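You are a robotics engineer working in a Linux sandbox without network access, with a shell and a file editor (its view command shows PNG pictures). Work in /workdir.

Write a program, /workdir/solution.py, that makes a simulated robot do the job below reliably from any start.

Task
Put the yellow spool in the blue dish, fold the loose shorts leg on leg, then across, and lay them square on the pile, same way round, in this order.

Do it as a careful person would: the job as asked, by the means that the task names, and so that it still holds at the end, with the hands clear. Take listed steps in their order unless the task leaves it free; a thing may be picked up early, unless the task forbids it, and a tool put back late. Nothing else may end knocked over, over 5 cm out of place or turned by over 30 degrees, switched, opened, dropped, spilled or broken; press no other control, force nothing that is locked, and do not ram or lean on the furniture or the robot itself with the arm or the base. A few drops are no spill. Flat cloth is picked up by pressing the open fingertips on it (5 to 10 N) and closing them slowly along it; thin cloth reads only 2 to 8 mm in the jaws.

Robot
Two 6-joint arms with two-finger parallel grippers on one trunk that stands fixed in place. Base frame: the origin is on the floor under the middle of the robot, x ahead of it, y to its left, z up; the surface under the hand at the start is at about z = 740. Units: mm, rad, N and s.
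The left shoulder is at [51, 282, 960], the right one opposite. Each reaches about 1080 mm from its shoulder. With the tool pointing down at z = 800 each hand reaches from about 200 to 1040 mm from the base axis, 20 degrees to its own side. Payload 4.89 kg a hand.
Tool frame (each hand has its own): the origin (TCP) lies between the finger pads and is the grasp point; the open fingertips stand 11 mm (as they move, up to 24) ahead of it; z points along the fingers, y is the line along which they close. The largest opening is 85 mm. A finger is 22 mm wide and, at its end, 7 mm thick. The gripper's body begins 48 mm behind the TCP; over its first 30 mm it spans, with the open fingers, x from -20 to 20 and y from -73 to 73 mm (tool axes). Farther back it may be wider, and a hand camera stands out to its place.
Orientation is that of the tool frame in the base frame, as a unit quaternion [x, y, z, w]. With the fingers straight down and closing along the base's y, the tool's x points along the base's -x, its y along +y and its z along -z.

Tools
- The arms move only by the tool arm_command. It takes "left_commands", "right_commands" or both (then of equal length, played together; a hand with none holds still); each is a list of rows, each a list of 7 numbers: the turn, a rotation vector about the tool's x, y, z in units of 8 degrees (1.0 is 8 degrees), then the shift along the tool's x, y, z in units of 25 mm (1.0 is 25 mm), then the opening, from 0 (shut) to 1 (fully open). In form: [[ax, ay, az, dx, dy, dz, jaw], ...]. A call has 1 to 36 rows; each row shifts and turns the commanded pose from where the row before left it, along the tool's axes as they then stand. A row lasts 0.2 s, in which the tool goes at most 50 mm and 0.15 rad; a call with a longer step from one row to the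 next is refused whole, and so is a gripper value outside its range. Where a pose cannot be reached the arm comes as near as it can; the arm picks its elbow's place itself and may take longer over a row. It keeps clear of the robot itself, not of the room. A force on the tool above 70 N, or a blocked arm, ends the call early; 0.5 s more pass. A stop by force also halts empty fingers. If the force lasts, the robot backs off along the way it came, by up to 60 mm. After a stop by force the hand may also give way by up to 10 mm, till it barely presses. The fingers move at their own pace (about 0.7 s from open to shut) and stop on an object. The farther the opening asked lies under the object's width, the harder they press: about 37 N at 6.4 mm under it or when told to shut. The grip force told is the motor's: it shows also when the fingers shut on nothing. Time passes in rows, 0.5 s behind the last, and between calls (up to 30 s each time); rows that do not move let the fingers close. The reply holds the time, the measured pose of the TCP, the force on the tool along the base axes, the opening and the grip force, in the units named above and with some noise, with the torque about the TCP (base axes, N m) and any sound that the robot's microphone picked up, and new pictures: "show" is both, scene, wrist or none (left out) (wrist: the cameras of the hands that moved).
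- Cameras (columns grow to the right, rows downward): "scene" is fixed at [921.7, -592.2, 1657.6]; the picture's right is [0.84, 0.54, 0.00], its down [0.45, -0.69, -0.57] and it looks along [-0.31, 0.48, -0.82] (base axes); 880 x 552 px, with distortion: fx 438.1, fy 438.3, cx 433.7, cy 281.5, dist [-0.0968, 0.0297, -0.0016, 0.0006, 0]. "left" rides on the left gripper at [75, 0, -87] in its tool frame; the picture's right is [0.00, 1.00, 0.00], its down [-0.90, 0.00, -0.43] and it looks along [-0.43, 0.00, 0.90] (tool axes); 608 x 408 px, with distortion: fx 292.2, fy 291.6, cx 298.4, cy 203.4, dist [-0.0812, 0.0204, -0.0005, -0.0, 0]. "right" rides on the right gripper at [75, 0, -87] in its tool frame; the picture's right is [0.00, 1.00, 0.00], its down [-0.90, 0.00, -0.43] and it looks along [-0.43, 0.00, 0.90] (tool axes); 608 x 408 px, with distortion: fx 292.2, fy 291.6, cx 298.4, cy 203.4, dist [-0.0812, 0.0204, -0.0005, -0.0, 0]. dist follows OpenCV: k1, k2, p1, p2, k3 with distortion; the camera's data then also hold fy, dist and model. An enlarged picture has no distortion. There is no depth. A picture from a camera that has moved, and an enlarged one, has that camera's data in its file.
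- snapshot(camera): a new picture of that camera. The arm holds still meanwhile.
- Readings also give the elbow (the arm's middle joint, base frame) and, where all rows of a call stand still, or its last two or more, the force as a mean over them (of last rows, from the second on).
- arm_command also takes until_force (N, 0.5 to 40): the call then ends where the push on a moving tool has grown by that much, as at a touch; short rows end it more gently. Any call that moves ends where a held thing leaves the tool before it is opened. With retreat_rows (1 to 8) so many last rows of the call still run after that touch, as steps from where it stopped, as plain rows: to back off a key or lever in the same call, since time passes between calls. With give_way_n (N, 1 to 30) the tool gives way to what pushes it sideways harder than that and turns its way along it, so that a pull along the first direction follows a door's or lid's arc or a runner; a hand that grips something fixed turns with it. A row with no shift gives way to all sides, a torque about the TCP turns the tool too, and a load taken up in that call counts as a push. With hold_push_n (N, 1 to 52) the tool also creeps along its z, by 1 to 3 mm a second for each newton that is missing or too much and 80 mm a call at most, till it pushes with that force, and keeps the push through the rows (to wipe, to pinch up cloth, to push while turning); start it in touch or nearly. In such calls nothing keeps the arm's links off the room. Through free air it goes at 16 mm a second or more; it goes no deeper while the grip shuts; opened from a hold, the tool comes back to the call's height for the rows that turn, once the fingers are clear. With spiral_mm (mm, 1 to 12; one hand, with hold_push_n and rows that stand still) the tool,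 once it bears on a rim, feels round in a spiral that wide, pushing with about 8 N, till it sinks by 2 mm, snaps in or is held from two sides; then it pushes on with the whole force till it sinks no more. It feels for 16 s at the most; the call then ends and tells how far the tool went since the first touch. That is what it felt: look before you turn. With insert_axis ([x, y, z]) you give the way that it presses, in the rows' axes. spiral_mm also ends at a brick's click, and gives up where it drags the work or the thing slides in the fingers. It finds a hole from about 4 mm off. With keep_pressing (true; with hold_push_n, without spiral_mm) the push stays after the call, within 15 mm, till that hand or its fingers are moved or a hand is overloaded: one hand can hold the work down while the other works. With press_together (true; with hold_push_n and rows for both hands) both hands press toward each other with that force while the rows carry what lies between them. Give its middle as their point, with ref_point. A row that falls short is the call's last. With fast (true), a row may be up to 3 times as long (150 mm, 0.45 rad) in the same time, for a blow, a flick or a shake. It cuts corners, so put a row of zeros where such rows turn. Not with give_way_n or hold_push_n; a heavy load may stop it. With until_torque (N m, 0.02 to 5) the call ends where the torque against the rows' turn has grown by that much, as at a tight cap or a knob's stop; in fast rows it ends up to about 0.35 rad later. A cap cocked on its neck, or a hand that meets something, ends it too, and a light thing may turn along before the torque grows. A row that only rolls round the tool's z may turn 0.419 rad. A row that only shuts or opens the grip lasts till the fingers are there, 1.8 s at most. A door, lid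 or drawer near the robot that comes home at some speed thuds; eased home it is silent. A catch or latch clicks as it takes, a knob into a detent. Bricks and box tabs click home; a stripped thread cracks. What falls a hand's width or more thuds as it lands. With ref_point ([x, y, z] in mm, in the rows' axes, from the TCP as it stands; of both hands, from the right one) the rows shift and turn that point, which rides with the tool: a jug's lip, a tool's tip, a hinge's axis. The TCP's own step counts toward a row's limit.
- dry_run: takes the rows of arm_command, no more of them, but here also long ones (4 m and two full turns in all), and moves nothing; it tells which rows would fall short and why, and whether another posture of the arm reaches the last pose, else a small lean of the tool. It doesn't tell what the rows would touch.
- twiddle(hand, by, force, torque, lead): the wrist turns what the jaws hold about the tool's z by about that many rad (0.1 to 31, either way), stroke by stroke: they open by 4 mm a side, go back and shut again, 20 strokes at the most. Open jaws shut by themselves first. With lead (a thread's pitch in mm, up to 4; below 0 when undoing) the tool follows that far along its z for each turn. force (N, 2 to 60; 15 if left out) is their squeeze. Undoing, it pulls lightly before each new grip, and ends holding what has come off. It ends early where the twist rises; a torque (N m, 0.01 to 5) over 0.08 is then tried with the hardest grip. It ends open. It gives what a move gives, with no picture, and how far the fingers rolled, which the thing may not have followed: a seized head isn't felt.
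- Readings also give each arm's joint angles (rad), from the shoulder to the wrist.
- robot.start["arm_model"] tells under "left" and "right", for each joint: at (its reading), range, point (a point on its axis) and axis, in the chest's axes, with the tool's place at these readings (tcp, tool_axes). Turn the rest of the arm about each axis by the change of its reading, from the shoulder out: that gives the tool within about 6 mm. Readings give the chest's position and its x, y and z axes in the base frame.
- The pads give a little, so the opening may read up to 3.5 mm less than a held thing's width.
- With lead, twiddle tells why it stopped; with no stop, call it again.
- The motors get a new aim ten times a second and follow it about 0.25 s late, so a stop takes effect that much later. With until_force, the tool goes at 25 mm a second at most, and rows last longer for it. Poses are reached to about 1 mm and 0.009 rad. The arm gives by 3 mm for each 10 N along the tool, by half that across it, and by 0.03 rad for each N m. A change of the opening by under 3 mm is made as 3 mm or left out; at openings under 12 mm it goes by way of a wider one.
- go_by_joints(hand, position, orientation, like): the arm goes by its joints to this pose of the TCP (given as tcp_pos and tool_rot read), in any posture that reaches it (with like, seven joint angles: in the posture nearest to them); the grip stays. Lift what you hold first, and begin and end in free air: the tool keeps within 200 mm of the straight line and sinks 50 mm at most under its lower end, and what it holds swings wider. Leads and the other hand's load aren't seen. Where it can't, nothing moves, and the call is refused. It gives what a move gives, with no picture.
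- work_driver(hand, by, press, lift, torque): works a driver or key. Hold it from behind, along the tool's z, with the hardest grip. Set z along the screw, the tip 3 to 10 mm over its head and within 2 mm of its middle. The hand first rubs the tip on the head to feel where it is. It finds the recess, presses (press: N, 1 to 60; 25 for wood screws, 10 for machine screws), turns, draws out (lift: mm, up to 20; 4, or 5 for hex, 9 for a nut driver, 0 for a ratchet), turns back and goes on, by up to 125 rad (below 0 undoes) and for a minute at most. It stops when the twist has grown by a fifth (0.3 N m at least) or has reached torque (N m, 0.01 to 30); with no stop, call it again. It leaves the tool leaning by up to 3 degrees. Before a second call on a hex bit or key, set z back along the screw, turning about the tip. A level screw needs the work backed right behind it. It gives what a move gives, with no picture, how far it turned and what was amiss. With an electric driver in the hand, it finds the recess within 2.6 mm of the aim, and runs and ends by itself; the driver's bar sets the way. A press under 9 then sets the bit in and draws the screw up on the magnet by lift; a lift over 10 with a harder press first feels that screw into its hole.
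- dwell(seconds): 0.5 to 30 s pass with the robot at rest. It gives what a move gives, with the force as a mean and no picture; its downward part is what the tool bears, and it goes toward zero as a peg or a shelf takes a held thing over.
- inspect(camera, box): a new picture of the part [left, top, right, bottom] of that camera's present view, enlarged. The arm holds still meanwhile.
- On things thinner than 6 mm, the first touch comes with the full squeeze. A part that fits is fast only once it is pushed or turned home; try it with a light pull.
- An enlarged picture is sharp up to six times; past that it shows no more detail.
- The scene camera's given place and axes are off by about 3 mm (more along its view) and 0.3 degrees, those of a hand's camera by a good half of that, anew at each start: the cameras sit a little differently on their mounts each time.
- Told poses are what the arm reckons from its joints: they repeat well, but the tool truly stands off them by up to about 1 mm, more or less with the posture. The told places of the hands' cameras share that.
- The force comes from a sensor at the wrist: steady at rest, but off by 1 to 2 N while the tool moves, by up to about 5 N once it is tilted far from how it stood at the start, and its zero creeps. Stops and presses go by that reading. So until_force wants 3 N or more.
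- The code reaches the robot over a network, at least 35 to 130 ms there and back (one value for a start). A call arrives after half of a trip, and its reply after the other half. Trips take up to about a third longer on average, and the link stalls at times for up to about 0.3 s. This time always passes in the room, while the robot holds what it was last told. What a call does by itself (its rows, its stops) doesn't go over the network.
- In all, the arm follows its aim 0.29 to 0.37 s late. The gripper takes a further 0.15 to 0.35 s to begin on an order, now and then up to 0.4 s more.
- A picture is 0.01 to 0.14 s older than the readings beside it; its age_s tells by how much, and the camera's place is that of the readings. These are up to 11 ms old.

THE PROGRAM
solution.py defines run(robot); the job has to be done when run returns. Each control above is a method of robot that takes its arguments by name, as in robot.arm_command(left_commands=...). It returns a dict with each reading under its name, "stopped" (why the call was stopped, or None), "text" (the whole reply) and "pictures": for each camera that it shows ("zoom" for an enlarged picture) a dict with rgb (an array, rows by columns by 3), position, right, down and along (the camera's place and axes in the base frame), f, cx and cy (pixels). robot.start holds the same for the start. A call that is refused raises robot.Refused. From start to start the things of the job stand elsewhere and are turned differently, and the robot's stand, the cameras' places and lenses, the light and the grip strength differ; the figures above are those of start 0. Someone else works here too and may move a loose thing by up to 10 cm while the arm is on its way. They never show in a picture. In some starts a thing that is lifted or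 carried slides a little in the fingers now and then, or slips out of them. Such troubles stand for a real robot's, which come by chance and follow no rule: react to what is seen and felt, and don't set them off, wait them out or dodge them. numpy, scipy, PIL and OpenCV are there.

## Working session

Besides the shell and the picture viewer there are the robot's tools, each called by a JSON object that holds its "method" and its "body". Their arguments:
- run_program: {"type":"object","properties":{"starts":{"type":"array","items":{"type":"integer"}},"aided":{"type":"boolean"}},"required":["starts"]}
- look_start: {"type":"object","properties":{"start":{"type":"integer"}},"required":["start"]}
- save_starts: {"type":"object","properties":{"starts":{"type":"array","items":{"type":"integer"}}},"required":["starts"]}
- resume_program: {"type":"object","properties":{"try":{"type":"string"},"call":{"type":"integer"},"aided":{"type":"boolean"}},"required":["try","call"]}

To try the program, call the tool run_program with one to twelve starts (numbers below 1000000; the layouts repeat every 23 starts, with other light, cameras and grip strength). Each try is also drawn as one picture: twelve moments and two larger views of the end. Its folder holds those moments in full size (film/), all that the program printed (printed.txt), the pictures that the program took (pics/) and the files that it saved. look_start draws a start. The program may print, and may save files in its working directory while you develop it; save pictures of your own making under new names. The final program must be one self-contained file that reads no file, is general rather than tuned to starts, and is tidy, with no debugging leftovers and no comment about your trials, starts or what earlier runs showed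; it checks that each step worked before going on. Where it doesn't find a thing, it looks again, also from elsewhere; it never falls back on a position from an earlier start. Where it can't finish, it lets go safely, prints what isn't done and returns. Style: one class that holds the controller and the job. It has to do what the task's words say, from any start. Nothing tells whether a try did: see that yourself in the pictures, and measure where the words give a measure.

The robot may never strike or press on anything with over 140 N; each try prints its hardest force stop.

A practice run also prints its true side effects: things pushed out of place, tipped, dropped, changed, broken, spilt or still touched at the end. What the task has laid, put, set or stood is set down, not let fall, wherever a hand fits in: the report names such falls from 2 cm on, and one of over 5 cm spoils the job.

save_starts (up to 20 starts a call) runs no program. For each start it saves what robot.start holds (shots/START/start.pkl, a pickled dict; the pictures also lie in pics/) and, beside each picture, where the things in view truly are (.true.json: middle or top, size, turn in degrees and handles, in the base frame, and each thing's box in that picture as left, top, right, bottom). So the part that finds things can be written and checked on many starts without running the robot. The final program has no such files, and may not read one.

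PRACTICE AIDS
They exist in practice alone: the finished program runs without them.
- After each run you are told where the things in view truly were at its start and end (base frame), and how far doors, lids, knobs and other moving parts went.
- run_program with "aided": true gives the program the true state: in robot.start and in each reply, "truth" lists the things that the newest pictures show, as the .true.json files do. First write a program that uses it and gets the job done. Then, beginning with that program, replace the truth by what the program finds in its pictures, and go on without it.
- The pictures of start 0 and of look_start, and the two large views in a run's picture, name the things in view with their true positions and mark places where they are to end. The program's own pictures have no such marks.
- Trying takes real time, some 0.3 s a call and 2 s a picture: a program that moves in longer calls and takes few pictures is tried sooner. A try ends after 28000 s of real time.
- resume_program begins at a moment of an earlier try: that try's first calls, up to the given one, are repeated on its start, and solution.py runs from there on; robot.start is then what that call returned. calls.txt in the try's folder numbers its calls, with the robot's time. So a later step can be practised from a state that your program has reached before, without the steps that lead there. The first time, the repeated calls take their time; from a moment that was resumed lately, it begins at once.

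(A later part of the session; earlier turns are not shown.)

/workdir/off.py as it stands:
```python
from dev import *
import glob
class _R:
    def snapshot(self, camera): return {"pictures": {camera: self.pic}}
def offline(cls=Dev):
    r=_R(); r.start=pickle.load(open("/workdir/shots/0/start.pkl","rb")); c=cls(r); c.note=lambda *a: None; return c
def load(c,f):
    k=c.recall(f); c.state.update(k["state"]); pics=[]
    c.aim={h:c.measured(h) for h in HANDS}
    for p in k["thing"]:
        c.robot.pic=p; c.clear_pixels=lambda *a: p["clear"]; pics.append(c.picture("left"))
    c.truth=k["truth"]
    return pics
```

```bash
cd /workdir && sed -n 830,1202p job.py; cat dev.py solution.py
```

```text
            p = at(GRID[depth > 0.8 * depth.max()].mean(0), TABLE_TOP + 75)
            self.travel({"left": self.reach_for("left", p + 100 * UP, 0, 1.0)})
            self.move({"left": (p,), "step": 25}, {"left": (None, None, 0.0)})
            self.move({"step": 30, **self.raised(["left"], 60)})
            self.expect_cloth(["left"])
        else:
            rim = outline(cloth)
            tips = [(rim[i], inward) for i, _, inward in sorted(corners_of(rim, 25), key=lambda c: dist(rim[c[0]], self.shorts_at))]
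            skip = (self.shakes - 2) % max(len(tips), 1)
            self.pinch_corner("left", tips[skip:] + tips[:skip])
        self.take_tail("right", self.trail("left", *((570, 190, 660, 400) if self.shakes == 1 else (640, 250, 620, 400))))
        self.move({"left": (None, None, 0.7), **self.raised(["right"], 40)}, self.raised(HANDS, 60))
        self.take_tail("left", self.trail("right", 680, 340, 560, 440))
        self.lay_by_far_corners()

    def lay(self, end, angle, span, run, drop, taut):
        """Lifts what both hands hold, draws it taut, to the given width at most, and lays it down."""
        self.move(*self.lay_legs(self.aim, end, angle, span, run, drop)[0])
        span = min(self.stretch(taut) - 8, taut - 90 if run < 0 else taut)
        self.note("lay", end, angle, "span", span)  #DEV
        self.move(*self.lay_legs(self.aim, end, angle, span, run, drop)[1])
        self.shorts_at = end - 0.4 * run * direction(angle)
        return span

    def far_corner_lay(self, poses):
        """Where to lay the shorts by two far corners, toward the robot, from these grips; None if the arms can't."""
        footprint = np.array(list(itertools.product(np.linspace(-10, 450, 6), np.linspace(-290, 290, 7))))
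        for end, angle in self.lay_plans(580, -560, footprint, lambda ends, angle: ((ends[:, 1] - 80) / 80) ** 2 + (angle / 12) ** 2)[:15]:
            if self.feasible(sum(self.lay_legs(poses, end, angle, 580, -560, 480), []), poses):
                return end, angle
        return None

    def lay_by_far_corners(self):
        plan = self.far_corner_lay(self.aim)
        if plan is None:
            raise RuntimeError("no room to lay the shorts")
        self.lay(*plan, 580, -560, 480, 680)
        self.release(HANDS)

    def lay_by_hems(self, cloth, hems):
        """Lifts the shorts by the corners nearest to these two places and lays them out, which shows the waist."""
        rim, options = outline(cloth), []
        tips = [min(corners_of(rim), key=lambda corner: dist(rim[corner[0]], hem)) for hem in hems]
        for pair in (tips, tips[::-1]):
            choices = [self.grips(h, rim[i] + 22 * inward, heading(inward) + 90, 0.5)[:20] for h, (i, _, inward) in zip(HANDS, pair)]
            swing = abs(wrap(heading(rim[pair[0][0]] - rim[pair[1][0]]) - 90))
            options += [(cost + swing / 30, poses) for cost, poses in itertools.islice(self.pairs(*choices), 6)]
        for _, poses in sorted(options, key=lambda option: option[0]):
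            if self.far_corner_lay(poses):
                self.pinch(poses)
                self.lay_by_far_corners()
                return True
        return False

    def lay_by_waist(self, cloth, ends):
        """Lifts the shorts by the waist's corners, if they lie on the robot's side of it, and lays them out for folding."""
        along = unit(ends[1] - ends[0])
        if along[1] < 0.3:
            return False
        inside, spots = distance_to(~cloth), {}
        for h, end in zip(HANDS, ends[::-1]):
            wish = end - SIDE[h] * 20 * along + 14 * left_of(along)
            near = GRID[(inside >= 13) & (np.abs(GRID - wish).max(2) < 70)]
            spots[h] = near[np.linalg.norm(near - wish, axis=1).argmin()]
        footprint = placed(covering(SPREAD), (15, 0), 180)
        plans = self.lay_plans(290, 540, footprint, lambda ends, angle: ((ends[:, 1] - 100) / 150) ** 2 + (angle / 15) ** 2
                               + (np.maximum(ends[:, 0] - 800, 0) / 70) ** 2)
        for end, angle in plans[:4]:
            for _, poses in itertools.islice(self.grip_pairs(spots, heading(along), 1.0), 5):
                if self.feasible(sum(self.lay_legs(poses, end, angle, 280, 540, 470), []), poses):
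                    self.pinch(poses)
                    self.lay(end, angle, 275, 540, 470, 345)
                    line = unit(self.pos("left") - self.pos("right"))
                    self.move({"rows": 3, **{h: (self.pos(h) + SIDE[h] * 18 * line, None, 46 / FULL_GAP) for h in HANDS}}, {"rows": 3})
                    self.move({"step": 25, **self.raised(HANDS, 75)})
                    return True
        return False

    def put_down(self):
        """Lays down whatever cloth is still held, in the free part of the table, and opens the hands."""
        self.aim = {h: self.measured(h) for h in HANDS}
        holders = [h for h in HANDS if self.holds(h)]
        if all(self.pos(h)[2] < TABLE_TOP + 120 for h in holders):
            self.release(holders)
            holders = []
        for h in HANDS:
            if h not in holders[:1]:
                self.move({h: (None, None, 0.6)}, {h: self.reach_for(h, at(self.pos(h), max(self.pos(h)[2], TABLE_TOP + 160)), yaw_of(self.aim[h][1])) or ()})
        self.travel({h: self.rest_pose(h) for h in HANDS if h not in holders[:1]})
        for h in holders[:1]:
            self.carry_to_free_place(h)

    def carry_to_free_place(self, h):
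        spots = self.spots()
        ring = np.array([230 * direction(angle) for angle in range(0, 360, 30)])
        cost = self.clutter(spots[:, None] + ring) + (np.linalg.norm(spots - (self.table[0, 0] + 280, 120), axis=1) / 100) ** 2
        self.shorts_at = spots[cost.argmin()]
        above = self.pos(h)[:2] + 0.15 * (self.shorts_at - self.pos(h)[:2])
        self.move(*({h: self.reach_for(h, at(place, TABLE_TOP + height))} for place, height in ((above, 600), (self.shorts_at, 600), (self.shorts_at, 50))))
        self.release([h])

    def spread_once(self, view, cloth):
        """One move toward flat shorts."""
        edges = self.edges(view, cloth)
        origin, angle, misfit = self.fit(SPREAD, cloth)
        waists = [edge["ends"] for edge in edges if edge["kind"] == "waist"]
        hems = [edge["ends"][0 if edge["hem_first"] else 1] for edge in edges if edge["kind"] == "seam"]
        self.note("edges", [(e["kind"], round(e["score"], 2), np.round(e["ends"]).tolist()) for e in edges])  #DEV
        fresh, self.stage = self.stage != LAID_BY_WAIST, LOOSE
        if waists and fresh and self.lay_by_waist(cloth, waists[0]):
            self.stage = LAID_BY_WAIST
            return
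        if misfit < 90:
            hems = placed(OUTER_SEAM[-1] * [(1, 1), (1, -1)], origin, angle)
        elif hems:
            rim = outline(cloth)
            hems = [hems[0], rim[np.linalg.norm(rim - hems[0], axis=1).argmax()]]
        if len(hems) < 2 or not self.lay_by_hems(cloth, hems):
            self.shake_out(cloth)

    # ---------------------------------------------------------------- folding

    @staticmethod
    def width_at(cloth, origin, angle, s):
        """The outermost places of the cloth on the line across the garment at this distance from its origin."""
        line = placed([(s, t) for t in np.arange(-330, 330, 1.0)], origin, angle)
        return line[sample(cloth, line)][[0, -1]]

    def fold(self, spots, closing, openings, drop, footprint, bias, angles):
        """Lifts the shorts at two spots on a fold's line, so that both sides hang, and lays them down doubled.
        Returns False, with nothing touched, where the arms can't."""
        span, run = dist(*spots.values()), -drop - 40
        grips = [poses for _, poses in itertools.islice(self.grip_pairs(spots, closing), 4)]
        for lean, (end, angle), poses in itertools.product((32, 20, 10, 0), self.lay_plans(span, run, footprint, bias, angles)[:12], grips):
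            if self.feasible(sum(self.lay_legs(poses, end, angle, span, run, drop, lean), []), poses):
                self.note("fold", end, angle, lean, {h: (np.round(p), round(yaw_of(r)), round(math.degrees(math.acos(min(1, -r[2, 2]))))) for h, (p, r) in poses.items()})  #DEV
                self.pinch(poses, openings)
                lift, down = self.lay_legs(self.aim, end, angle, span, run, drop, lean)
                self.move(*lift)
                self.snap("hung", "scene")  #DEV
                self.expect_cloth(HANDS)
                self.move(*down)
                self.release(HANDS, max(map(self.gap, HANDS)) + 18)
                self.shorts_at = placed(footprint.mean(0), end, angle)
                return True
        return False

    def fold_leg_on_leg(self, cloth, origin, angle):
        """Folds between the waist's middle and a place just below the crotch, where one hand can take both legs."""
        crotch, slit = placed((262, 0), origin, angle), 0
        for s in np.arange(270, 330, 4.0):
            line = placed([(s, t) for t in np.arange(-90, 90, 1.0)], origin, angle)
            bare = line[~sample(cloth, line)]
            if len(bare) > WIDEST_SLIT:
                break
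            if len(bare):
                crotch, slit = bare.mean(0), len(bare)
        waist = self.width_at(cloth, origin, angle, 25).mean(0)
        self.note("bridge", dist(waist, crotch) + 25, slit)  #DEV
        footprint = (covering(HALVED) * (-1, 1) + (dist(waist, crotch) / 2 + 25, 0))[:, ::-1]
        return self.fold({"left": waist, "right": crotch}, angle + 90, (46, min(FULL_GAP, slit + 50)), 280, footprint,
                         lambda ends, angle: (np.linalg.norm(ends - (620, 140), axis=1) / 120) ** 2 + ((angle + 75) / 15) ** 2, range(-90, -44, 5))

    def fold_across(self, cloth, origin, angle):
        across, ends = left_of(direction(angle)), self.width_at(cloth, origin, angle, CROSS_FOLD)
        return self.fold({"left": ends[0] + 28 * across, "right": ends[1] - 34 * across}, angle, 55, 290, covering(FOLDED) + (0, 125),
                         lambda ends, angle: (np.linalg.norm(ends - (520, 0), axis=1) / 120) ** 2 + (angle / 15) ** 2, range(-30, 31, 5))

    # ---------------------------------------------------------------- the pile

    def look_at_pile(self, height):
        """The top view at this height, and the silhouette of the pile with all that lies on it."""
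        self.travel({"left": self.rest_pose("left"), "right": self.view_pose("right", GRID[self.pile].mean(0), 500)})
        pics = [self.picture("right")]
        view = self.chart(pics, height)
        parts = [part for part in blobs(self.cloth_in(view), 15000) if (part & self.pile).any()]
        self.keep("pile", pics)  #DEV
        if not parts:
            raise RuntimeError("the pile is not in sight")
        return view, ndimage.binary_fill_holes(max(parts, key=lambda part: (part & self.pile).sum()))

    def measure_pile(self):
        view, pile = self.look_at_pile(PILE_HEIGHT)
        found = self.lies_like(FOLDED, pile, 25)
        if found:
            self.pile, self.target = pile, found
            self.mark_obstacles()
        elif self.target is None:
            raise RuntimeError("the pile's edges are not clear")

    def pile_leg(self, tips, yaws, tilts):
        """The cost and poses that put the fingertips at these places, or None. They keep as near as the arms allow to
        the wished tilts: leaning to the pile's right, swung about the vertical, and tipped back over the cloth."""
        right, choices = self.target[1] - 90, []
        changes = sorted(itertools.product(range(-40, 57, 8), (0, -14, 14, -28, 28, -42)), key=lambda change: math.hypot(*change))
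        for h in HANDS:
            (lean, swing, back), found = tilts[h], []
            for more, tipped in changes:
                rot = turn(at(direction(right), 0), back + tipped) @ turn(UP, swing) @ tool(right + yaws[h], lean + more, right)
                balls = self.posture(h, tips[h] - 20 * rot[:, 2], rot, 0.991)
                if balls is not None:
                    found.append(((more ** 2 + tipped ** 2) / 256, (tips[h] - 20 * rot[:, 2], rot), [balls]))
                if len(found) == 45:
                    break
            choices.append(found)
        return next(self.pairs(*choices), None)

    def pile_legs(self, ends, yaws, leans, backs, slant):
        """The cost and legs that lay the hanging bundle on the pile, far edge first, with the fingertips ending at these
        places. With a slant the far left corner lands first and the right hand last, which spares the left arm's reach."""
        way, cost, legs = direction(self.target[1] + slant), (slant / 22) ** 2, []
        first = placed((FOLDED_LENGTH, 0), *self.target) @ way
        for line, clearance in [(first, 45)] + [(line, 0) for line in np.linspace(first, min(end @ way for end in ends.values()), 7)]:
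            tips, tilts = {}, {}
            for h, most in zip(HANDS, (28, 15)):
                hang = max(line - ends[h] @ way, 0.0)
                free = min(1.0, hang / 120)
                tips[h] = at(ends[h] + hang * way, TABLE_TOP + PILE_HEIGHT + 17 * (1 - free) + hang + clearance)
                tilts[h] = leans[h] + min(slant, most) * free, slant * free, backs[h] * (1 - free)
            found = self.pile_leg(tips, yaws, tilts)
            if found is None:
                return math.inf, []
            cost, legs = cost + found[0] / 8, legs + [{"step": 30, **found[1]}]
        return cost, legs

    def pile_plan(self, spots, angle, ends):
        """The grips at these spots of a bundle that lies at this angle, the legs that carry it and those that lay it; or None."""
        best, ahead, right = (math.inf, None), at(direction(self.target[1]), 0), at(direction(self.target[1] - 90), 0)
        for yaws in ({"left": 0, "right": 0}, {"left": 0, "right": 180}):
            tips = {h: at(ends[h], TABLE_TOP + PILE_HEIGHT + 17) for h in HANDS}
            landing = self.pile_leg(tips, yaws, {"left": (20, 0, 20), "right": (-12, 0, 20)})
            if landing is None:
                continue
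            leans = {h: np.clip(math.degrees(math.asin(rot[:, 2] @ right)), -26, 32) for h, (_, rot) in landing[1].items()}
            backs = {h: min(heading((-rot[2, 2], rot[:, 2] @ ahead)), 20) for h, (_, rot) in landing[1].items()}
            grips = {h: self.pose_on_cloth(spots[h], angle - 90 + yaws[h], leans[h], angle - 90, 8) for h in HANDS}
            lift = [{"step": 40, **{h: (p + at(run * direction(angle), rise), rot) for h, (p, rot) in grips.items()}} for run, rise in ((60, 115), (130, 315))]
            for slant in range(0, 58, 3):
                if (slant / 22) ** 2 > best[0]:
                    break
                cost, legs = self.pile_legs(ends, yaws, leans, backs, slant)
                if cost < best[0] and self.feasible(lift + legs, grips):
                    best = cost, (grips, lift + legs[:1] + [{"rows": 3}], legs[1:])
                    self.chosen = round(cost, 1), slant, yaws["right"], [(round(leans[h]), round(backs[h])) for h in HANDS], [[round(math.degrees(math.acos(-leg[h][1][2, 2]))) for leg in legs] for h in HANDS]  #DEV
            if best[1]:
                break
        return best[1]

    def lay_on_pile(self, cloth, origin, angle):
        """Takes the bundle by both ends of its cross fold, lets it hang and lays it on the pile.
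        Where the left hand can't quite reach its place, the right one draws the fold the rest of the way."""
        self.measure_pile()
        spots = {}
        for h, across in zip(HANDS, (-20, -232)):
            line = placed([(u, across) for u in np.arange(-60, 100, 1.0)], origin, angle)
            spots[h] = line[sample(cloth, line)][0] + 26 * direction(angle)
        ends = {h: placed(placed(spots[h] - origin, (2, 0), -angle), *self.target) for h in HANDS}
        leftward = direction(self.target[1] + 90)
        for short in range(0, 36, 5):
            plan = self.pile_plan(spots, angle, {h: end + short * leftward for h, end in ends.items()})
            if plan:
                break
        else:
            return False
        grips, carry, down = plan
        self.note("pile plan", short, self.chosen, self.target, ends)  #DEV
        self.pinch(grips, 75)
        self.move(*carry)
        self.snap("carried", "scene")  #DEV
        self.expect_cloth(HANDS)
        self.stage = ON_PILE
        self.move(*down)
        p, rot = self.aim["left"]
        ways = [[{"left": (None, None, (self.gap("left") + 25) / FULL_GAP)}, {"step": 20, "left": (p - 40 * rot[:, 2] + at(ahead / 4 * direction(angle), 5),)},
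                 {"left": (p - 40 * rot[:, 2] + at(150 * leftward + ahead * direction(angle), 70),)}, {"left": self.rest_pose("left")}] for ahead in (0, 40, 80)]
        self.move(*next((legs for legs in ways if self.feasible(legs)), ways[1]))
        self.move({"step": 8, "right": (self.pos("right") - at(short * leftward, 0),)})
        self.release(["right"], self.gap("right") + 25)
        return True

    def square_on_pile(self):
        """Whether the shorts cover the pile, stripes along it, and stand out nowhere."""
        view, whole = self.look_at_pile(PILE_HEIGHT + 10)
        grain = (self.stripes(view, whole) / (direction(self.target[1]) @ [1, 1j]) ** 2).real
        covered, overhang = (grain[morph(self.pile, cv2.MORPH_ERODE, 30)] > 0.3).mean(), distance_to(self.pile)[whole].max()
        self.note("on pile", covered, overhang); self.show("end", view, whole, lines=[placed(FOLDED, *self.target)])  #DEV
        return covered > 0.8 and overhang < 30

    def take_off_pile(self):
        """Pinches the shorts where they lie on the pile and lays them on the table again."""
        view, whole = self.look_at_pile(PILE_HEIGHT + 10)
        striped = blur(np.abs(self.stripes(view, whole)), 20) * morph(whole, cv2.MORPH_ERODE, 50)
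        spot = GRID[np.unravel_index(striped.argmax(), striped.shape)]
        grips = self.grips("right", spot, self.target[1], 0.3, PILE_HEIGHT * sample(self.pile, spot) + 12)
        if not grips:
            raise RuntimeError("the shorts on the pile are out of reach")
        self.stage = LOOSE
        self.pinch({"right": grips[0][1]}, 70)
        self.carry_to_free_place("right")

    # ---------------------------------------------------------------- the job

    def lies_like(self, shape, cloth, slack, least=0.0):
        """The origin and angle of this outline if the silhouette keeps within the slack of it and is large enough, else None."""
        origin, angle, misfit = self.fit(shape, cloth)
        self.note("fit", len(shape), origin, angle, "misfit", misfit, "area", area_of(cloth)); self.fitted = placed(shape, origin, angle)  #DEV
        return (origin, angle) if misfit < slack and area_of(cloth) > least else None

    def advance(self):
        """Looks at the shorts and does the next step with them. Returns whether they lie finished on the pile."""
        if self.stage == ON_PILE:
            if self.square_on_pile():
                return True
            if self.no_redo: return True  #DEV
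            self.take_off_pile()
            return False
        view, cloth = self.look_at_shorts({FOLDED_ONCE: 520, FOLDED_TWICE: 480}.get(self.stage, 660))
        if cloth is None:
            self.take_off_pile()
            return False
        if self.stage == FOLDED_TWICE:
            place = self.lies_like(FOLDED, cloth, 28)
            if place and self.lay_on_pile(cloth, *place):
                return False
        if self.stage >= FOLDED_ONCE:
            place = self.lies_like(HALVED, cloth, 35)
            if place and self.fold_across(cloth, *place):
                self.stage = FOLDED_TWICE
                return False
        place = self.lies_like(SPREAD, cloth, 40, 206000)
        if place and self.fold_leg_on_leg(cloth, *place):
            self.stage = FOLDED_ONCE
        else:
            self.spread_once(view, cloth)
        return False

    def persist(self, step, times):
        """Repeats a step, setting down what is held whenever it fails, till it reports success."""
        trouble = "no try came out right"
        for _ in range(times):
            try:
                if step():
                    return
            except RuntimeError as error:
                trouble = error
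                self.note("ERROR", error)  #DEV
                self.let_go()
        raise RuntimeError(trouble)

    def let_go(self):
        for _ in range(3):
            try:
                return self.put_down()
            except RuntimeError as error:
                print("Trouble in letting go:", error)

    def work(self):
        steps = [("putting the spool in the dish", self.see_to_spool, 3),
                 ("folding the shorts and laying them on the pile", self.advance, 40),
                 ("making sure that the spool is still in the dish", self.see_to_spool, 2)]
        for i, (_, step, times) in enumerate(steps):
            try:
                self.persist(step, times)
            except RuntimeError as error:
                print(f"Not done ({error}):", "; ".join(name for name, _, _ in steps[i:]))
                break
        else:
            print("The spool is in the dish, and the shorts lie folded on the pile.")
        self.let_go()


def run(robot):
    Job(robot).work()
import time, pickle, os, json
from job import *
import job
np.set_printoptions(precision=1, suppress=True, linewidth=250)
class DevMixin:
    def model(self):
        return self.robot.start.get("arm_model") or pickle.load(open("/workdir/shots/0/start.pkl","rb"))["arm_model"]
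    t0 = time.time(); count = 0; cap = 7500; calls = 0; truth = None
    def note(self, *a):
        with open("log.txt", "a") as f: print(f"[{time.time()-self.t0:5.0f} {self.state['clock']:6.1f}]", *a, file=f)
    def log_move(self, commands, options, miss):
        if time.time() - self.t0 > self.cap: raise TimeoutError
        r = self.state; hs = [k[:-9] for k in commands]
        self.note(" cmd", len(next(iter(commands.values()))), options or "", " ".join(f"{h[0].upper()}{np.round(self.measured(h)[0]).astype(int).tolist()} g{self.gap(h)} F{r[h+'_wrist_force']}" for h in hs), f"miss {miss:.0f}", r["stopped"] or "",
                  " | ".join(l for l in r["text"].split("\n") if l.split(":")[0] not in r and not l.startswith("pic") and l.strip())[:300])
    def true_cloth(self):
        for t in self.truth or []:
            if t["name"].startswith("loose"): return t
    def show(self, name, view, mask=None, marks=(), lines=()):
        im = np.clip(view["tint"]*np.float32([200,185,160])*1.15, 0, 255).astype(np.uint8); im[~view["seen"]] = (40,0,40)
        im = np.ascontiguousarray(im[..., ::-1])
        if mask is not None:
            cs,_ = cv2.findContours(mask.astype(np.uint8), cv2.RETR_LIST, cv2.CHAIN_APPROX_NONE); cv2.drawContours(im, cs, -1, (0,160,0), 1)
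        for m in marks:
            c = cell(m); cv2.drawMarker(im, (int(c[1]), int(c[0])), (0,255,255), cv2.MARKER_CROSS, 12, 1)
        for l in lines:
            cv2.polylines(im, [np.int32(np.round(cell(l)[:, ::-1]))], True, (0,0,255), 1)
        t = self.true_cloth()
        if t and "own_corners" in t:
            for p, col in zip(t["own_corners"]+[t["neck"]], [(0,0,255),(0,128,255),(255,255,0),(255,0,0),(255,0,255)]):
                c = cell(p); cv2.circle(im, (int(c[1]), int(c[0])), 4, col, -1)
            self.note("truth", name, t["own_corners"], t["neck"], t["lies_open"], t["top_z"])
        self.count += 1
        if self.table is not None:
            a, b = np.maximum(cell(self.table[0]-40).astype(int),0), cell(self.table[1]+40).astype(int); im = im[a[0]:b[0], a[1]:b[1]]
        cv2.imwrite(f"m_{self.count:02d}_{name}.png", im[::-1, ::-1])
    def keep(self, name, pics):
        self.count += 1
        pickle.dump({"thing": [{k: v for k, v in p.items() if k not in ("tint", "warmth")} for p in pics], "truth": self.truth, "mem": {k: getattr(self, k, None) for k in MEM},
                     "state": {k:v for k,v in self.state.items() if k!="pictures"}}, open(f"k_{self.count:02d}_{name}.pkl","wb"))
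        self.note("kept", self.count, name)
    def peek(self, name):
        for cam in ("scene",) + tuple(h for h in HANDS if self.jaw[h] == 0):
            r = self.robot.snapshot(camera=cam); self.count += 1
            cv2.imwrite(f"p_{self.count:02d}_{name}_{cam}.jpg", r["pictures"][cam]["rgb"][..., ::-1])
    def snap(self, name, cam="left"):
        r = self.robot.snapshot(camera=cam); self.count += 1
        cv2.imwrite(f"p_{self.count:02d}_{name}_{cam}.jpg", r["pictures"][cam]["rgb"][..., ::-1])
    def eye(self, h, eye, target):
        eye = np.array(eye, float); ray = unit(np.array(target, float) - eye); side = unit(np.cross(ray, UP)) * -1
        rot = np.column_stack([np.cross(side, ray), side, ray]) @ turn([0, 1, 0], 10)
        if rot[2, 0] < 0: rot = np.column_stack([np.cross(-side, ray), -side, ray]) @ turn([0, 1, 0], 10)
        return eye - rot @ CAMERA_AT, rot, 1.0
    def recall(self, f):
        k = pickle.load(open(f, "rb"))
        for n, v in k.get("mem", {"table": k.get("table")}).items(): setattr(self, n, v)
        if self.table is not None: self.wall = self.table[1, 0] - 15
        if self.pile is not None and self.dish is not None: self.mark_obstacles()
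        return k
MEM = ("table", "dish", "pile", "shorts_at", "target")
class Dev(DevMixin, Job):
    no_redo = True
import sys
sys.path.insert(0, "/workdir")
from dev import *
def run(robot):
    Dev(robot).work()
```

```bash
cd /workdir && cat crop.py zoom.py; ls runs/024_start34; for s in 32 33 34 37 40; do echo == $s; grep -v " cmd " runs/024_start$s/log.txt | grep -E "fit|pile|fold|bridge|ERROR" | cut -c1-330; done
```

```text
import sys, glob, cv2, numpy as np
# rows of top views, one row per run, cropped to the work zone
out, pat, w = sys.argv[1], sys.argv[2], int(sys.argv[3]); rows = []
for d in sys.argv[4:]:
    ims = []
    for f in sorted(glob.glob(d + "/m_*.png")):
        if not any(p in f.split("/")[-1] for p in pat.split(",")): continue
        im = cv2.imread(f); im = im[:, :600]; im = cv2.copyMakeBorder(im, 0, max(0, 420 - im.shape[0]), 0, 0, cv2.BORDER_CONSTANT)[:420]
        im = cv2.resize(im, (w, int(w * 0.7)), interpolation=cv2.INTER_AREA)
        cv2.putText(im, d.split("start")[-1] + " " + f.split("/")[-1][2:-4], (3, 14), 0, 0.45, (0, 255, 255), 1); ims.append(im)
    n = 1920 // w
    for i in range(0, len(ims), n): rows.append(np.hstack(ims[i:i + n]))
W = max(r.shape[1] for r in rows)
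cv2.imwrite(out, np.vstack([cv2.copyMakeBorder(r, 0, 0, 0, W - r.shape[1], cv2.BORDER_CONSTANT) for r in rows]))
import sys; sys.path.insert(0,"/workdir")
from off import *
c=offline(); ims=[]; out,half,px=sys.argv[1],float(sys.argv[2]),int(sys.argv[3])
for f in sys.argv[4:]:
    f,*ctr=f.split("@"); pics=load(c,glob.glob(f)[0]); mid=np.array([float(x) for x in ctr[0].split(",")]) if ctr else np.r_[c.shorts_at,746]
    g=np.linspace(half,-half,px); P=np.dstack([*np.meshgrid(mid[0]+g,mid[1]+g,indexing="ij"),np.full((px,px),mid[2])])
    im=np.zeros((px,px,3),np.float32); best=np.full((px,px),np.inf)
    for p in pics:
        u,v,d=(a.astype(np.float32) for a in project(p,P)); cost=np.hypot(1.5*np.linalg.norm(P[...,:2]-p["position"][:2],axis=2),p["position"][2]-740)
        use=(cv2.remap(p["clear"].astype(np.uint8),u,v,0)>0)&(cost<best); wood=np.median((p["rgb"]/np.maximum(p["tint"],1e-3)).reshape(-1,3),axis=0)
        im[use]=(cv2.remap(p["rgb"].astype(np.float32),u,v,cv2.INTER_CUBIC)/wood)[use]; best[use]=cost[use]
    im=np.ascontiguousarray((np.clip(im*[1.0,.92,.8],0,1)**0.7*255).astype(np.uint8)[...,::-1]); t=c.true_cloth()
    if t and "own_corners" in t:
        for q,col in zip(t["own_corners"]+[t["neck"]],[(0,0,255),(0,128,255),(255,255,0),(255,0,0),(255,0,255)]):
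            o=(half-(np.array(q[:2])-mid[:2]))/(2*half)*px; cv2.circle(im,(int(o[1]),int(o[0])),3,col,-1); cv2.putText(im,str(int(q[2]-740)),(int(o[1])+4,int(o[0])),0,0.45,col,1)
    cv2.putText(im,f[5:-4],(3,14),0,0.45,(255,0,0),1); ims.append(im)
n=max(1,1920//px); ims+=[np.zeros_like(ims[0])]*(-len(ims)%min(n,len(ims)))
cv2.imwrite(out,np.vstack([np.hstack(ims[i:i+n]) for i in range(0,len(ims),n)]))
calls.txt
film
film.png
k_04_look.pkl
k_06_tail.pkl
k_08_tail.pkl
k_10_look.pkl
k_12_look.pkl
k_15_look.pkl
k_18_look.pkl
k_20_pile.pkl
k_22_pile.pkl
log.txt
m_01_survey.png
m_02_survey.png
m_03_survey.png
m_05_look.png
m_07_tail.png
m_09_tail.png
m_11_look.png
m_13_look.png
m_16_look.png
m_19_look.png
m_23_end.png
p_14_hung_scene.jpg
p_17_hung_scene.jpg
p_21_carried_scene.jpg
pics
printed.txt
solution.py
== 32
[   58   35.4] fit 23 [404.7 545.4] -59.57802576792783 misfit 342.1086716231205 area 40652.0
[  782  111.2] fit 23 [887.9  74.2] -178.6949290292103 misfit 125.37345075934458 area 184080.0
[  974  138.2] fit 23 [876.7 102.6] 179.44525210871703 misfit 19.643553471713446 area 210848.0
[  974  138.2] bridge 306.02846830881725 40
[  975  138.2] fold [669. 200.] -75 32 {'left': (array([852.,  98., 766.]), -1, 0), 'right': (array([571.,  97., 766.]), -1, 0)}
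[ 1195  166.8] fit 13 [836.4 243.4] -165.4404386816708 misfit 69.44770055474827 area 99072.0
[ 1195  166.8] fit 23 [401.   34.7] 25.02818244320312 misfit 258.28685645770355 area 99072.0
[ 1387  195.2] fit 23 [440.9 364. ] -57.74204874119313 misfit 147.73031432374256 area 165664.0
[ 1576  225.2] fit 23 [722.2 283.5] -116.73663040851639 misfit 238.29337860175016 area 169640.0
[ 1772  252.3] fit 23 [879.2  92.1] 177.961043395881 misfit 16.15088527472223 area 215220.0
[ 1772  252.3] bridge 326.0037375183238 38
[ 1772  252.3] fold [669. 225.] -75 32 {'left': (array([854.,  91., 766.]), -2, 0), 'right': (array([553., 100., 766.]), -2, 0)}
[ 1983  283.7] fit 13 [848.1 261.5] -168.2733168943673 misfit 14.655031832271725 area 111052.0
[ 1983  283.7] fold [519.   0.] 0 32 {'left': (array([587., 170., 766.]), -78, 0), 'right': (array([626., -17., 766.]), -258, 0)}
[ 2169  308.4] fit 9 [513.  132.8] 0.7775469813786839 misfit 20.13970023228038 area 73184.0
[ 2174  312.2] kept 29 pile
[ 2175  312.2] fit 9 [ 488.7 -336.9] -1.0979394354432612 misfit 6.108123919153583 area 71684.0
[ 2175  312.2] pile plan 0 (0.4, 12, 0, [(20, 20), (-12, 20)], [[40, 40, 32, 32, 30, 28, 28, 28], [0, 0, 0, 0, 0, 4, 13, 23]]) (array([ 488.7, -336.9]), -1.0979394354432612) {'left': array([ 512.3, -357.4]), 'right': array([ 501.2, -569.2])}
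[ 2508  349.2] kept 31 pile
[ 2508  349.2] on pile 1.0 8.7876
== 33
[   58   34.2] fit 23 [ 821.6 -250.4] 121.4197355004277 misfit 324.2675039079317 area 40248.0
[  709  104.0] fit 23 [ 272.6 -196.8] 38.68366292158132 misfit 229.9923968098421 area 147536.0
[  915  133.1] fit 23 [802.1  12.4] -178.51410040335034 misfit 119.72008168053094 area 166512.0
[ 1080  157.9] fit 23 [839.3  97.9] -178.52049629361142 misfit 39.61606230010645 area 210196.0
[ 1080  157.9] bridge 326.42494919963093 40
[ 1080  157.9] fold [600. 150.] -75 32 {'left': (array([814., 109., 766.]), 1, 0), 'right': (array([513.,  85., 766.]), 1, 0)}
[ 1304  188.6] fit 13 [790.2 189. ] -169.16999696541717 misfit 31.170941413164524 area 107688.0
[ 1304  188.6] fold [525.   0.] 0 32 {'left': (array([529.,  95., 766.]), -79, 0), 'right': (array([564., -87., 766.]), -259, 0)}
[ 1503  212.4] fit 9 [514.  138.8] 0.9614047980251829 misfit 28.754179605947787 area 69284.0
[ 1503  212.4] fit 13 [ 478.1 -246.6] 32.38330711612985 misfit 125.7304463293835 area 69284.0
[ 1504  212.4] fit 23 [857.4  39.2] 166.90552018196948 misfit 297.9623161952522 area 69284.0
[ 2084  284.3] fit 23 [ 260.3 -206.3] 45.83495344737641 misfit 264.8223702610637 area 121636.0
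[ 2254  314.7] fit 23 [ 559.1 -268.9] 102.28513543198167 misfit 239.04454678567146 area 164080.0
[ 2403  340.0] fit 23 [835.6 107.1] 178.16302322270124 misfit 36.783029273380215 area 209356.0
[ 2403  340.0] bridge 310.00701745746534 40
[ 2403  340.0] fold [625. 150.] -75 32 {'left': (array([811., 115., 766.]), -2, 0), 'right': (array([526., 127., 766.]), -2, 0)}
[ 2540  365.7] fit 13 [788.6 193.6] -165.19175900286479 misfit 13.953540032738243 area 106640.0
[ 2540  365.7] fold [525.   0.] 0 32 {'left': (array([532.,  94., 766.]), -75, 0), 'right': (array([581., -92., 766.]), -255, 0)}
[ 2717  388.9] fit 9 [520.3 134. ] 0.11899159819246559 misfit 20.229118185238917 area 70096.0
[ 2722  392.4] kept 38 pile
[ 2722  392.4] fit 9 [ 331.6 -628.2] 11.773425245741016 misfit 6.313346921085904 area 71084.0
[ 2723  392.4] pile plan 20 (1.2, 15, 0, [(32, -8), (-12, -22)], [[55, 47, 47, 47, 43, 53, 56, 56], [3, 3, 3, 3, 3, 4, 15, 22]]) (array([ 331.6, -628.2]), 11.773425245741016) {'left': array([ 354.3, -643.9]), 'right': array([ 395.6, -851.9])}
[ 3063  433.3] kept 40 pile
[ 3063  433.3] on pile 0.9953677443751182 30.362797
== 34
[   60   37.1] fit 23 [211.6 382.4] -38.076328309564644 misfit 339.8299145438831 area 39212.0
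[  700  110.1] fit 23 [655.4 277.6] -117.73171380397693 misfit 237.92042922049404 area 172876.0
[  896  136.7] fit 23 [840.7 103.9] -179.54815842266714 misfit 35.443315247449334 area 208936.0
[  896  136.7] bridge 305.99999999999994 38
[  896  136.7] fold [623. 150.] -75 32 {'left': (array([816., 100., 766.]), 0, 0), 'right': (array([535.,  98., 766.]), 0, 0)}
[ 1134  168.3] fit 13 [782.5 199.5] -164.82827421222404 misfit 14.132720057933742 area 108684.0
[ 1134  168.3] fold [523.   0.] 0 32 {'left': (array([524., 108., 766.]), -75, 0), 'right': (array([577., -91., 766.]), -255, 0)}
[ 1340  193.2] fit 9 [513.9 140.3] 1.1313703221217706 misfit 17.435526815641335 area 67196.0
[ 1344  196.5] kept 20 pile
[ 1345  196.5] fit 9 [ 544.8 -463.7] -18.29501874515783 misfit 8.292474391855258 area 69348.0
[ 1345  196.5] pile plan 0 (3.3, 39, 0, [(28, 20), (-12, 20)], [[65, 64, 56, 51, 41, 34, 34, 34], [3, 3, 3, 3, 3, 3, 10, 23]]) (array([ 544.8, -463.7]), -18.29501874515783) {'left': array([ 562.3, -490.5]), 'right': array([ 497.6, -692.4])}
[ 1750  238.6] kept 22 pile
[ 1750  238.6] on pile 0.9717978848413631 141.80777
== 37
[   62   39.2] fit 23 [269.1 374.3] -36.192120177348095 misfit 339.63554641840045 area 40040.0
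[  792  113.0] fit 23 [ 283.4 -116.1] 39.13256923894616 misfit 231.6388497079931 area 97808.0
[ 1348  188.1] fit 23 [664.  299.7] -110.68764022346407 misfit 238.87876717706126 area 177168.0
[ 1508  213.1] fit 23 [833.4  96.5] 179.65101137991297 misfit 25.092710051311155 area 211808.0
[ 1508  213.1] bridge 306.007117347586 40
[ 1508  213.1] fold [623. 175.] -70 32 {'left': (array([808.,  99., 766.]), 0, 0), 'right': (array([527., 103., 766.]), 0, 0)}
[ 1789  247.6] fit 13 [776.1 234.1] -159.37343394707008 misfit 16.199580180024746 area 110904.0
[ 1789  247.6] fold [523.   0.] 0 32 {'left': (array([526., 121., 766.]), -69, 0), 'right': (array([598., -71., 766.]), -249, 0)}
[ 2008  272.1] fit 9 [515.9 132.2] -1.2459612316816324 misfit 13.54880928670389 area 70612.0
[ 2014  276.2] kept 26 pile
[ 2014  276.2] fit 9 [ 528.3 -457.6] -5.463283183684689 misfit 6.7323176189784215 area 70404.0
[ 2014  276.2] pile plan 0 (1.6, 27, 0, [(20, 20), (-12, 20)], [[54, 55, 47, 47, 38, 29, 28, 28], [3, 3, 3, 3, 3, 3, 11, 23]]) (array([ 528.3, -457.6]), -5.463283183684689) {'left': array([ 548.3, -479.6]), 'right': array([ 531.1, -690.9])}
[ 2400  316.6] kept 28 pile
[ 2400  316.6] on pile 1.0 8.7876
== 40
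[   51   33.6] fit 23 [302.3 291.3] -29.216305814068864 misfit 336.2790995089867 area 40380.0
[  752  109.0] fit 23 [366.4 124.1] 33.885469236644035 misfit 208.4549416834781 area 136440.0
[  956  138.3] fit 23 [622.3 552. ] -103.79096477459714 misfit 238.4379750506975 area 155492.0
[ 1141  165.2] fit 23 [939.9 201.5] 176.19907984692497 misfit 32.044132091122286 area 222652.0
[ 1141  165.2] bridge 322.0206221796729 40
[ 1141  165.2] fold [694. 275.] -70 32 {'left': (array([915., 202., 766.]), -4, 0), 'right': (array([619., 225., 766.]), -4, 0)}
[ 1380  197.9] fit 13 [857.8 336.3] -160.28573270706153 misfit 18.58385904466213 area 112632.0
[ 1380  197.9] fold [469. 125.] 0 32 {'left': (array([608., 220., 766.]), -70, 0), 'right': (array([676.,  31., 766.]), -250, 0)}
[ 1581  225.2] fit 9 [465.2 258.3] 0.8457608862629556 misfit 13.800805947978349 area 73972.0
[ 1585  229.2] kept 20 pile
[ 1585  229.2] fit 9 [ 694.1 -386.6] -13.81672384530785 misfit 7.434842586160938 area 71160.0
[ 1586  229.2] pile plan 0 (5.4, 45, 0, [(20, 20), (-12, 20)], [[70, 66, 56, 48, 40, 39, 39, 39], [23, 16, 3, 3, 3, 3, 10, 23]]) (array([ 694.1, -386.6]), -13.81672384530785) {'left': array([ 714.6, -412.2]), 'right': array([ 657.2, -616.4])}
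[ 2044  272.2] kept 22 pile
[ 2044  272.2] on pile 0.9973532469987711 32.756596
```

```bash
cd /workdir && cat > v/e.py <<'E'
import sys,glob,pickle,cv2,numpy as np
ims=[]
for d in sys.argv[2:]:
    fs=sorted(glob.glob(d+"/k_*_pile.pkl"))
    for f in fs[-2:]:
        k=pickle.load(open(f,"rb")); im=(np.clip(k["thing"][0]["rgb"]/200.,0,1)**0.6*255).astype(np.uint8)[...,::-1].copy()
        cv2.putText(im,f[5:],(3,14),0,0.5,(0,0,255),1); ims.append(im)
ims+=[np.zeros_like(ims[0])]*(-len(ims)%4)
cv2.imwrite(sys.argv[1],np.vstack([np.hstack([cv2.resize(i,(480,322)) for i in ims[j:j+4]]) for j in range(0,len(ims),4)]))
E
python3 v/e.py v/s.jpg runs/024_start{32,33,34,37,40}
```

```text
(no output)
```

View /workdir/v/s.jpg

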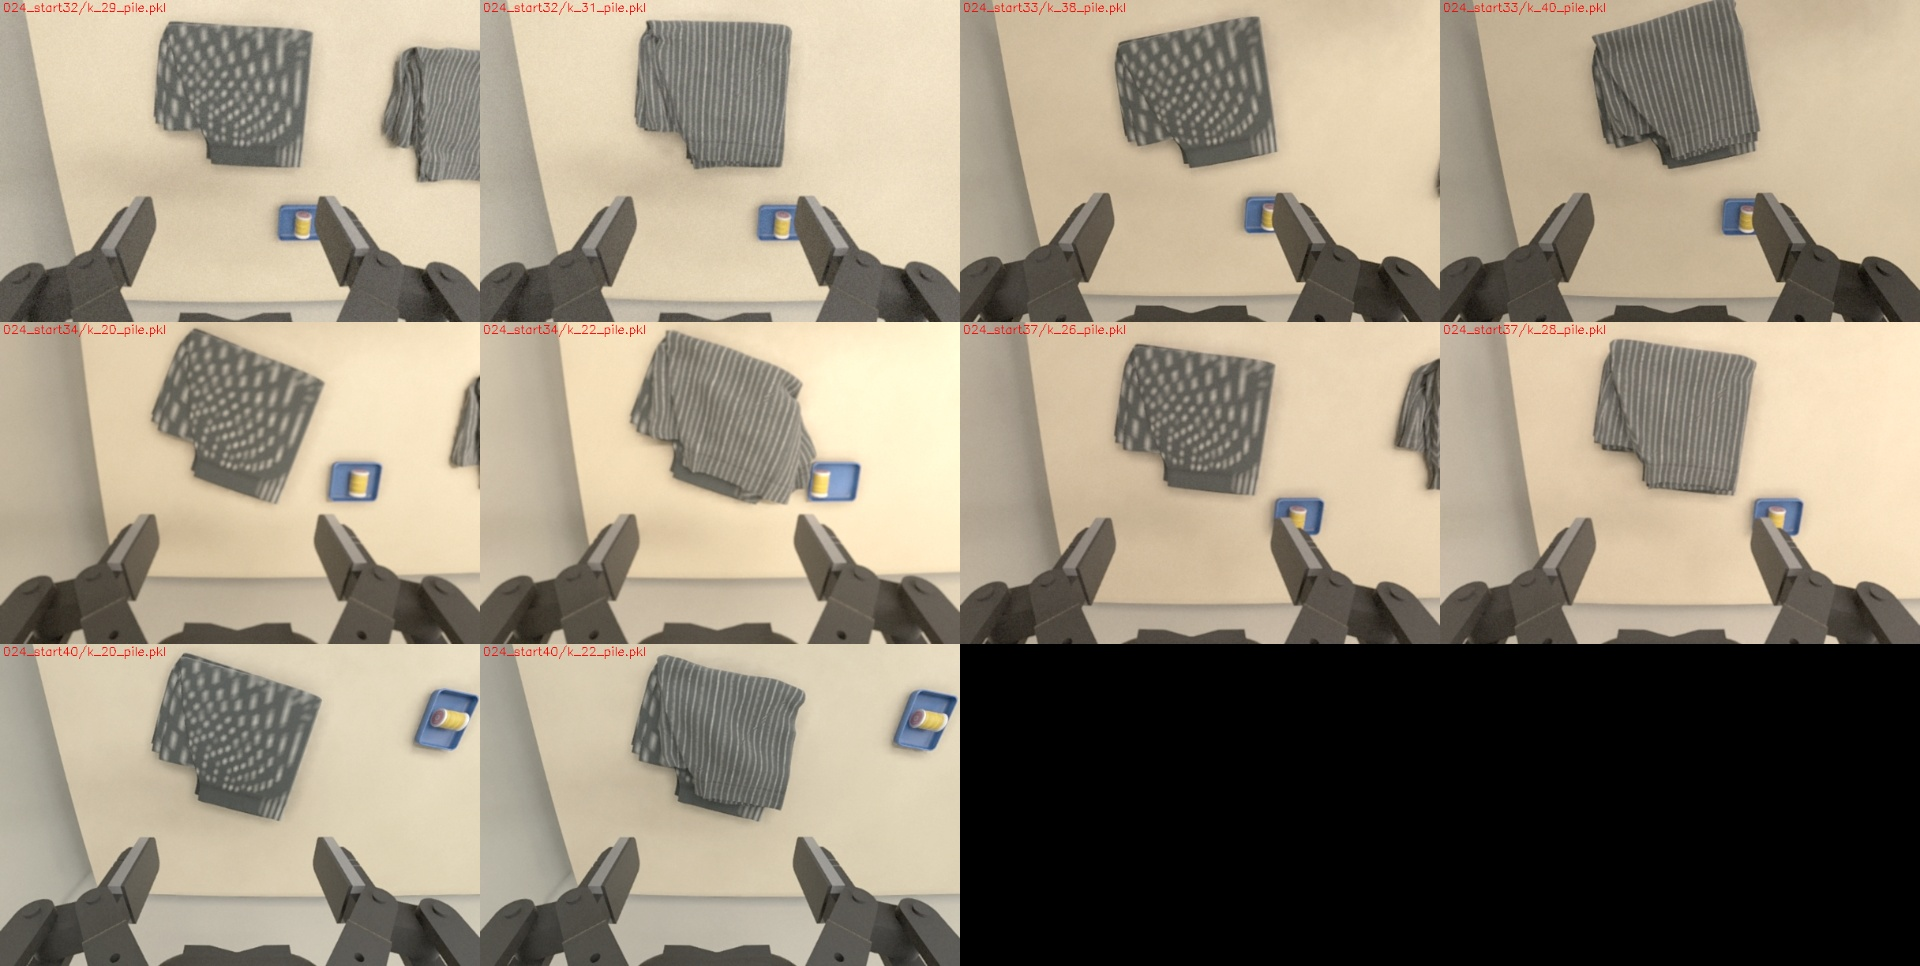

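```bash
cd /workdir && python3 - <<'E'
import cv2,glob,numpy as np
ims=[]
for s in (34,40,33,37):
    f=glob.glob(f"runs/024_start{s}/p_*carried*")[0]; im=cv2.imread(f); print(im.shape)
    im=cv2.resize(im[150:520,0:560],None,fx=1.6,fy=1.6,interpolation=cv2.INTER_CUBIC); cv2.putText(im,str(s),(5,20),0,0.7,(0,0,255),2); ims.append(im)
cv2.imwrite("v/s.jpg",np.vstack([np.hstack(ims[:2]),np.hstack(ims[2:])]))
E
tail -14 runs/024_start34/log.txt | cut -c1-250; tail -14 runs/024_start33/log.txt | cut -c1-250
```

```text
(552, 880, 3)
(552, 880, 3)
(552, 880, 3)
(552, 880, 3)
[ 1609  222.8]  cmd 20  L[558, -479, 802] g6.7 F[2.3, 0.1, 4.0] R[490, -694, 807] g6.0 F[0.7, 0.0, -0.3] miss 4  
[ 1705  230.6]  cmd 27  L[433, 519, 1140] g31.7 F[0.0, -1.0, -0.1] miss 3  
[ 1718  231.6]  cmd 1  R[490, -694, 807] g6.0 F[0.3, -0.8, 0.1] miss 1  
[ 1743  234.0]  cmd 5  R[474, -697, 888] g31.2 F[-0.7, -1.2, -1.4] miss 1  
[ 1749  238.6]  cmd 14  L[433, 519, 1140] g31.7 F[0.7, -0.2, -0.4] R[676, -630, 1139] g84.7 F[-0.3, 0.0, -0.1] miss 3  
[ 1750  238.6] kept 22 pile
[ 1750  238.6] on pile 0.9717978848413631 141.80777
[ 1750  238.6] truth end [[647.0, -755.0, 792.0], [723.0, -477.0, 742.0], [752.0, -441.0, 741.0], [706.0, -692.0, 776.0]] [766.0, -538.0, 809.0] 0.31 825.0
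[ 1753  241.3]  cmd 8  R[808, -370, 958] g84.7 F[-0.3, 0.3, 0.1] miss 3  
[ 1757  244.8]  cmd 8  L[558, 248, 1189] g85.2 F[0.6, 0.7, 0.2] R[558, -248, 1188] g84.7 F[-0.1, 0.4, -0.5] miss 4  
[ 1762  247.2]  cmd 7  L[433, 519, 1140] g85.2 F[0.7, -0.6, 0.6] miss 3  
[ 1765  250.6]  cmd 8  R[808, -367, 958] g84.7 F[-0.2, 0.0, -0.3] miss 4  
[ 1767  251.9]  cmd 2  R[808, -404, 918] g84.7 F[0.1, 0.6, 0.2] miss 3  
[ 1768  251.9] spool (array([ 749.3, -404. ]), 179.59688852224676) dish (array([ 749.1, -368.7]), 89.84358978271484)
[ 2888  414.1]  cmd 34  L[553, -506, 1056] g8.8 F[-1.5, 0.9, -1.3] R[654, -698, 1128] g7.5 F[-0.4, 0.5, -1.6] miss 10  
[ 2935  418.9]  cmd 20  L[345, -606, 800] g9.2 F[3.5, 5.3, 9.9] R[398, -831, 810] g7.5 F[3.1, 4.7, 4.4] miss 3  
[ 3019  426.8]  cmd 29  L[435, 518, 1139] g34.0 F[0.0, -0.6, 0.2] miss 5  
[ 3033  428.1]  cmd 3  R[402, -850, 809] g7.5 F[1.0, 5.6, 4.1] miss 3  
[ 3056  430.6]  cmd 4  R[418, -851, 890] g32.6 F[0.0, 1.2, -0.5] miss 1  
[ 3062  433.3]  cmd 10  L[435, 518, 1139] g34.0 F[-0.2, -0.1, 0.2] R[538, -734, 1141] g85.3 F[0.2, 1.0, -0.1] miss 6  
[ 3063  433.3] kept 40 pile
[ 3063  433.3] on pile 0.9953677443751182 30.362797
[ 3063  433.3] truth end [[547.0, -838.0, 807.0], [541.0, -849.0, 775.0], [591.0, -742.0, 799.0], [597.0, -730.0, 775.0]] [560.0, -573.0, 794.0] 0.28 812.0
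[ 3065  435.9]  cmd 8  R[807, -570, 958] g85.3 F[0.3, 0.6, -1.1] miss 3  
[ 3068  436.9]  cmd 1  L[435, 518, 1139] g34.0 F[0.0, -0.4, 0.5] miss 6  
[ 3069  437.8]  cmd 1  R[806, -571, 959] g85.3 F[0.1, 0.7, -1.1] miss 3  
[ 3071  438.8]  cmd 1  R[806, -571, 919] g85.3 F[0.8, 0.7, -0.3] miss 2  
[ 3072  438.8] spool (array([ 748. , -571.4]), 179.6455409785665) dish (array([ 748. , -572.1]), 89.74893951416016)
```

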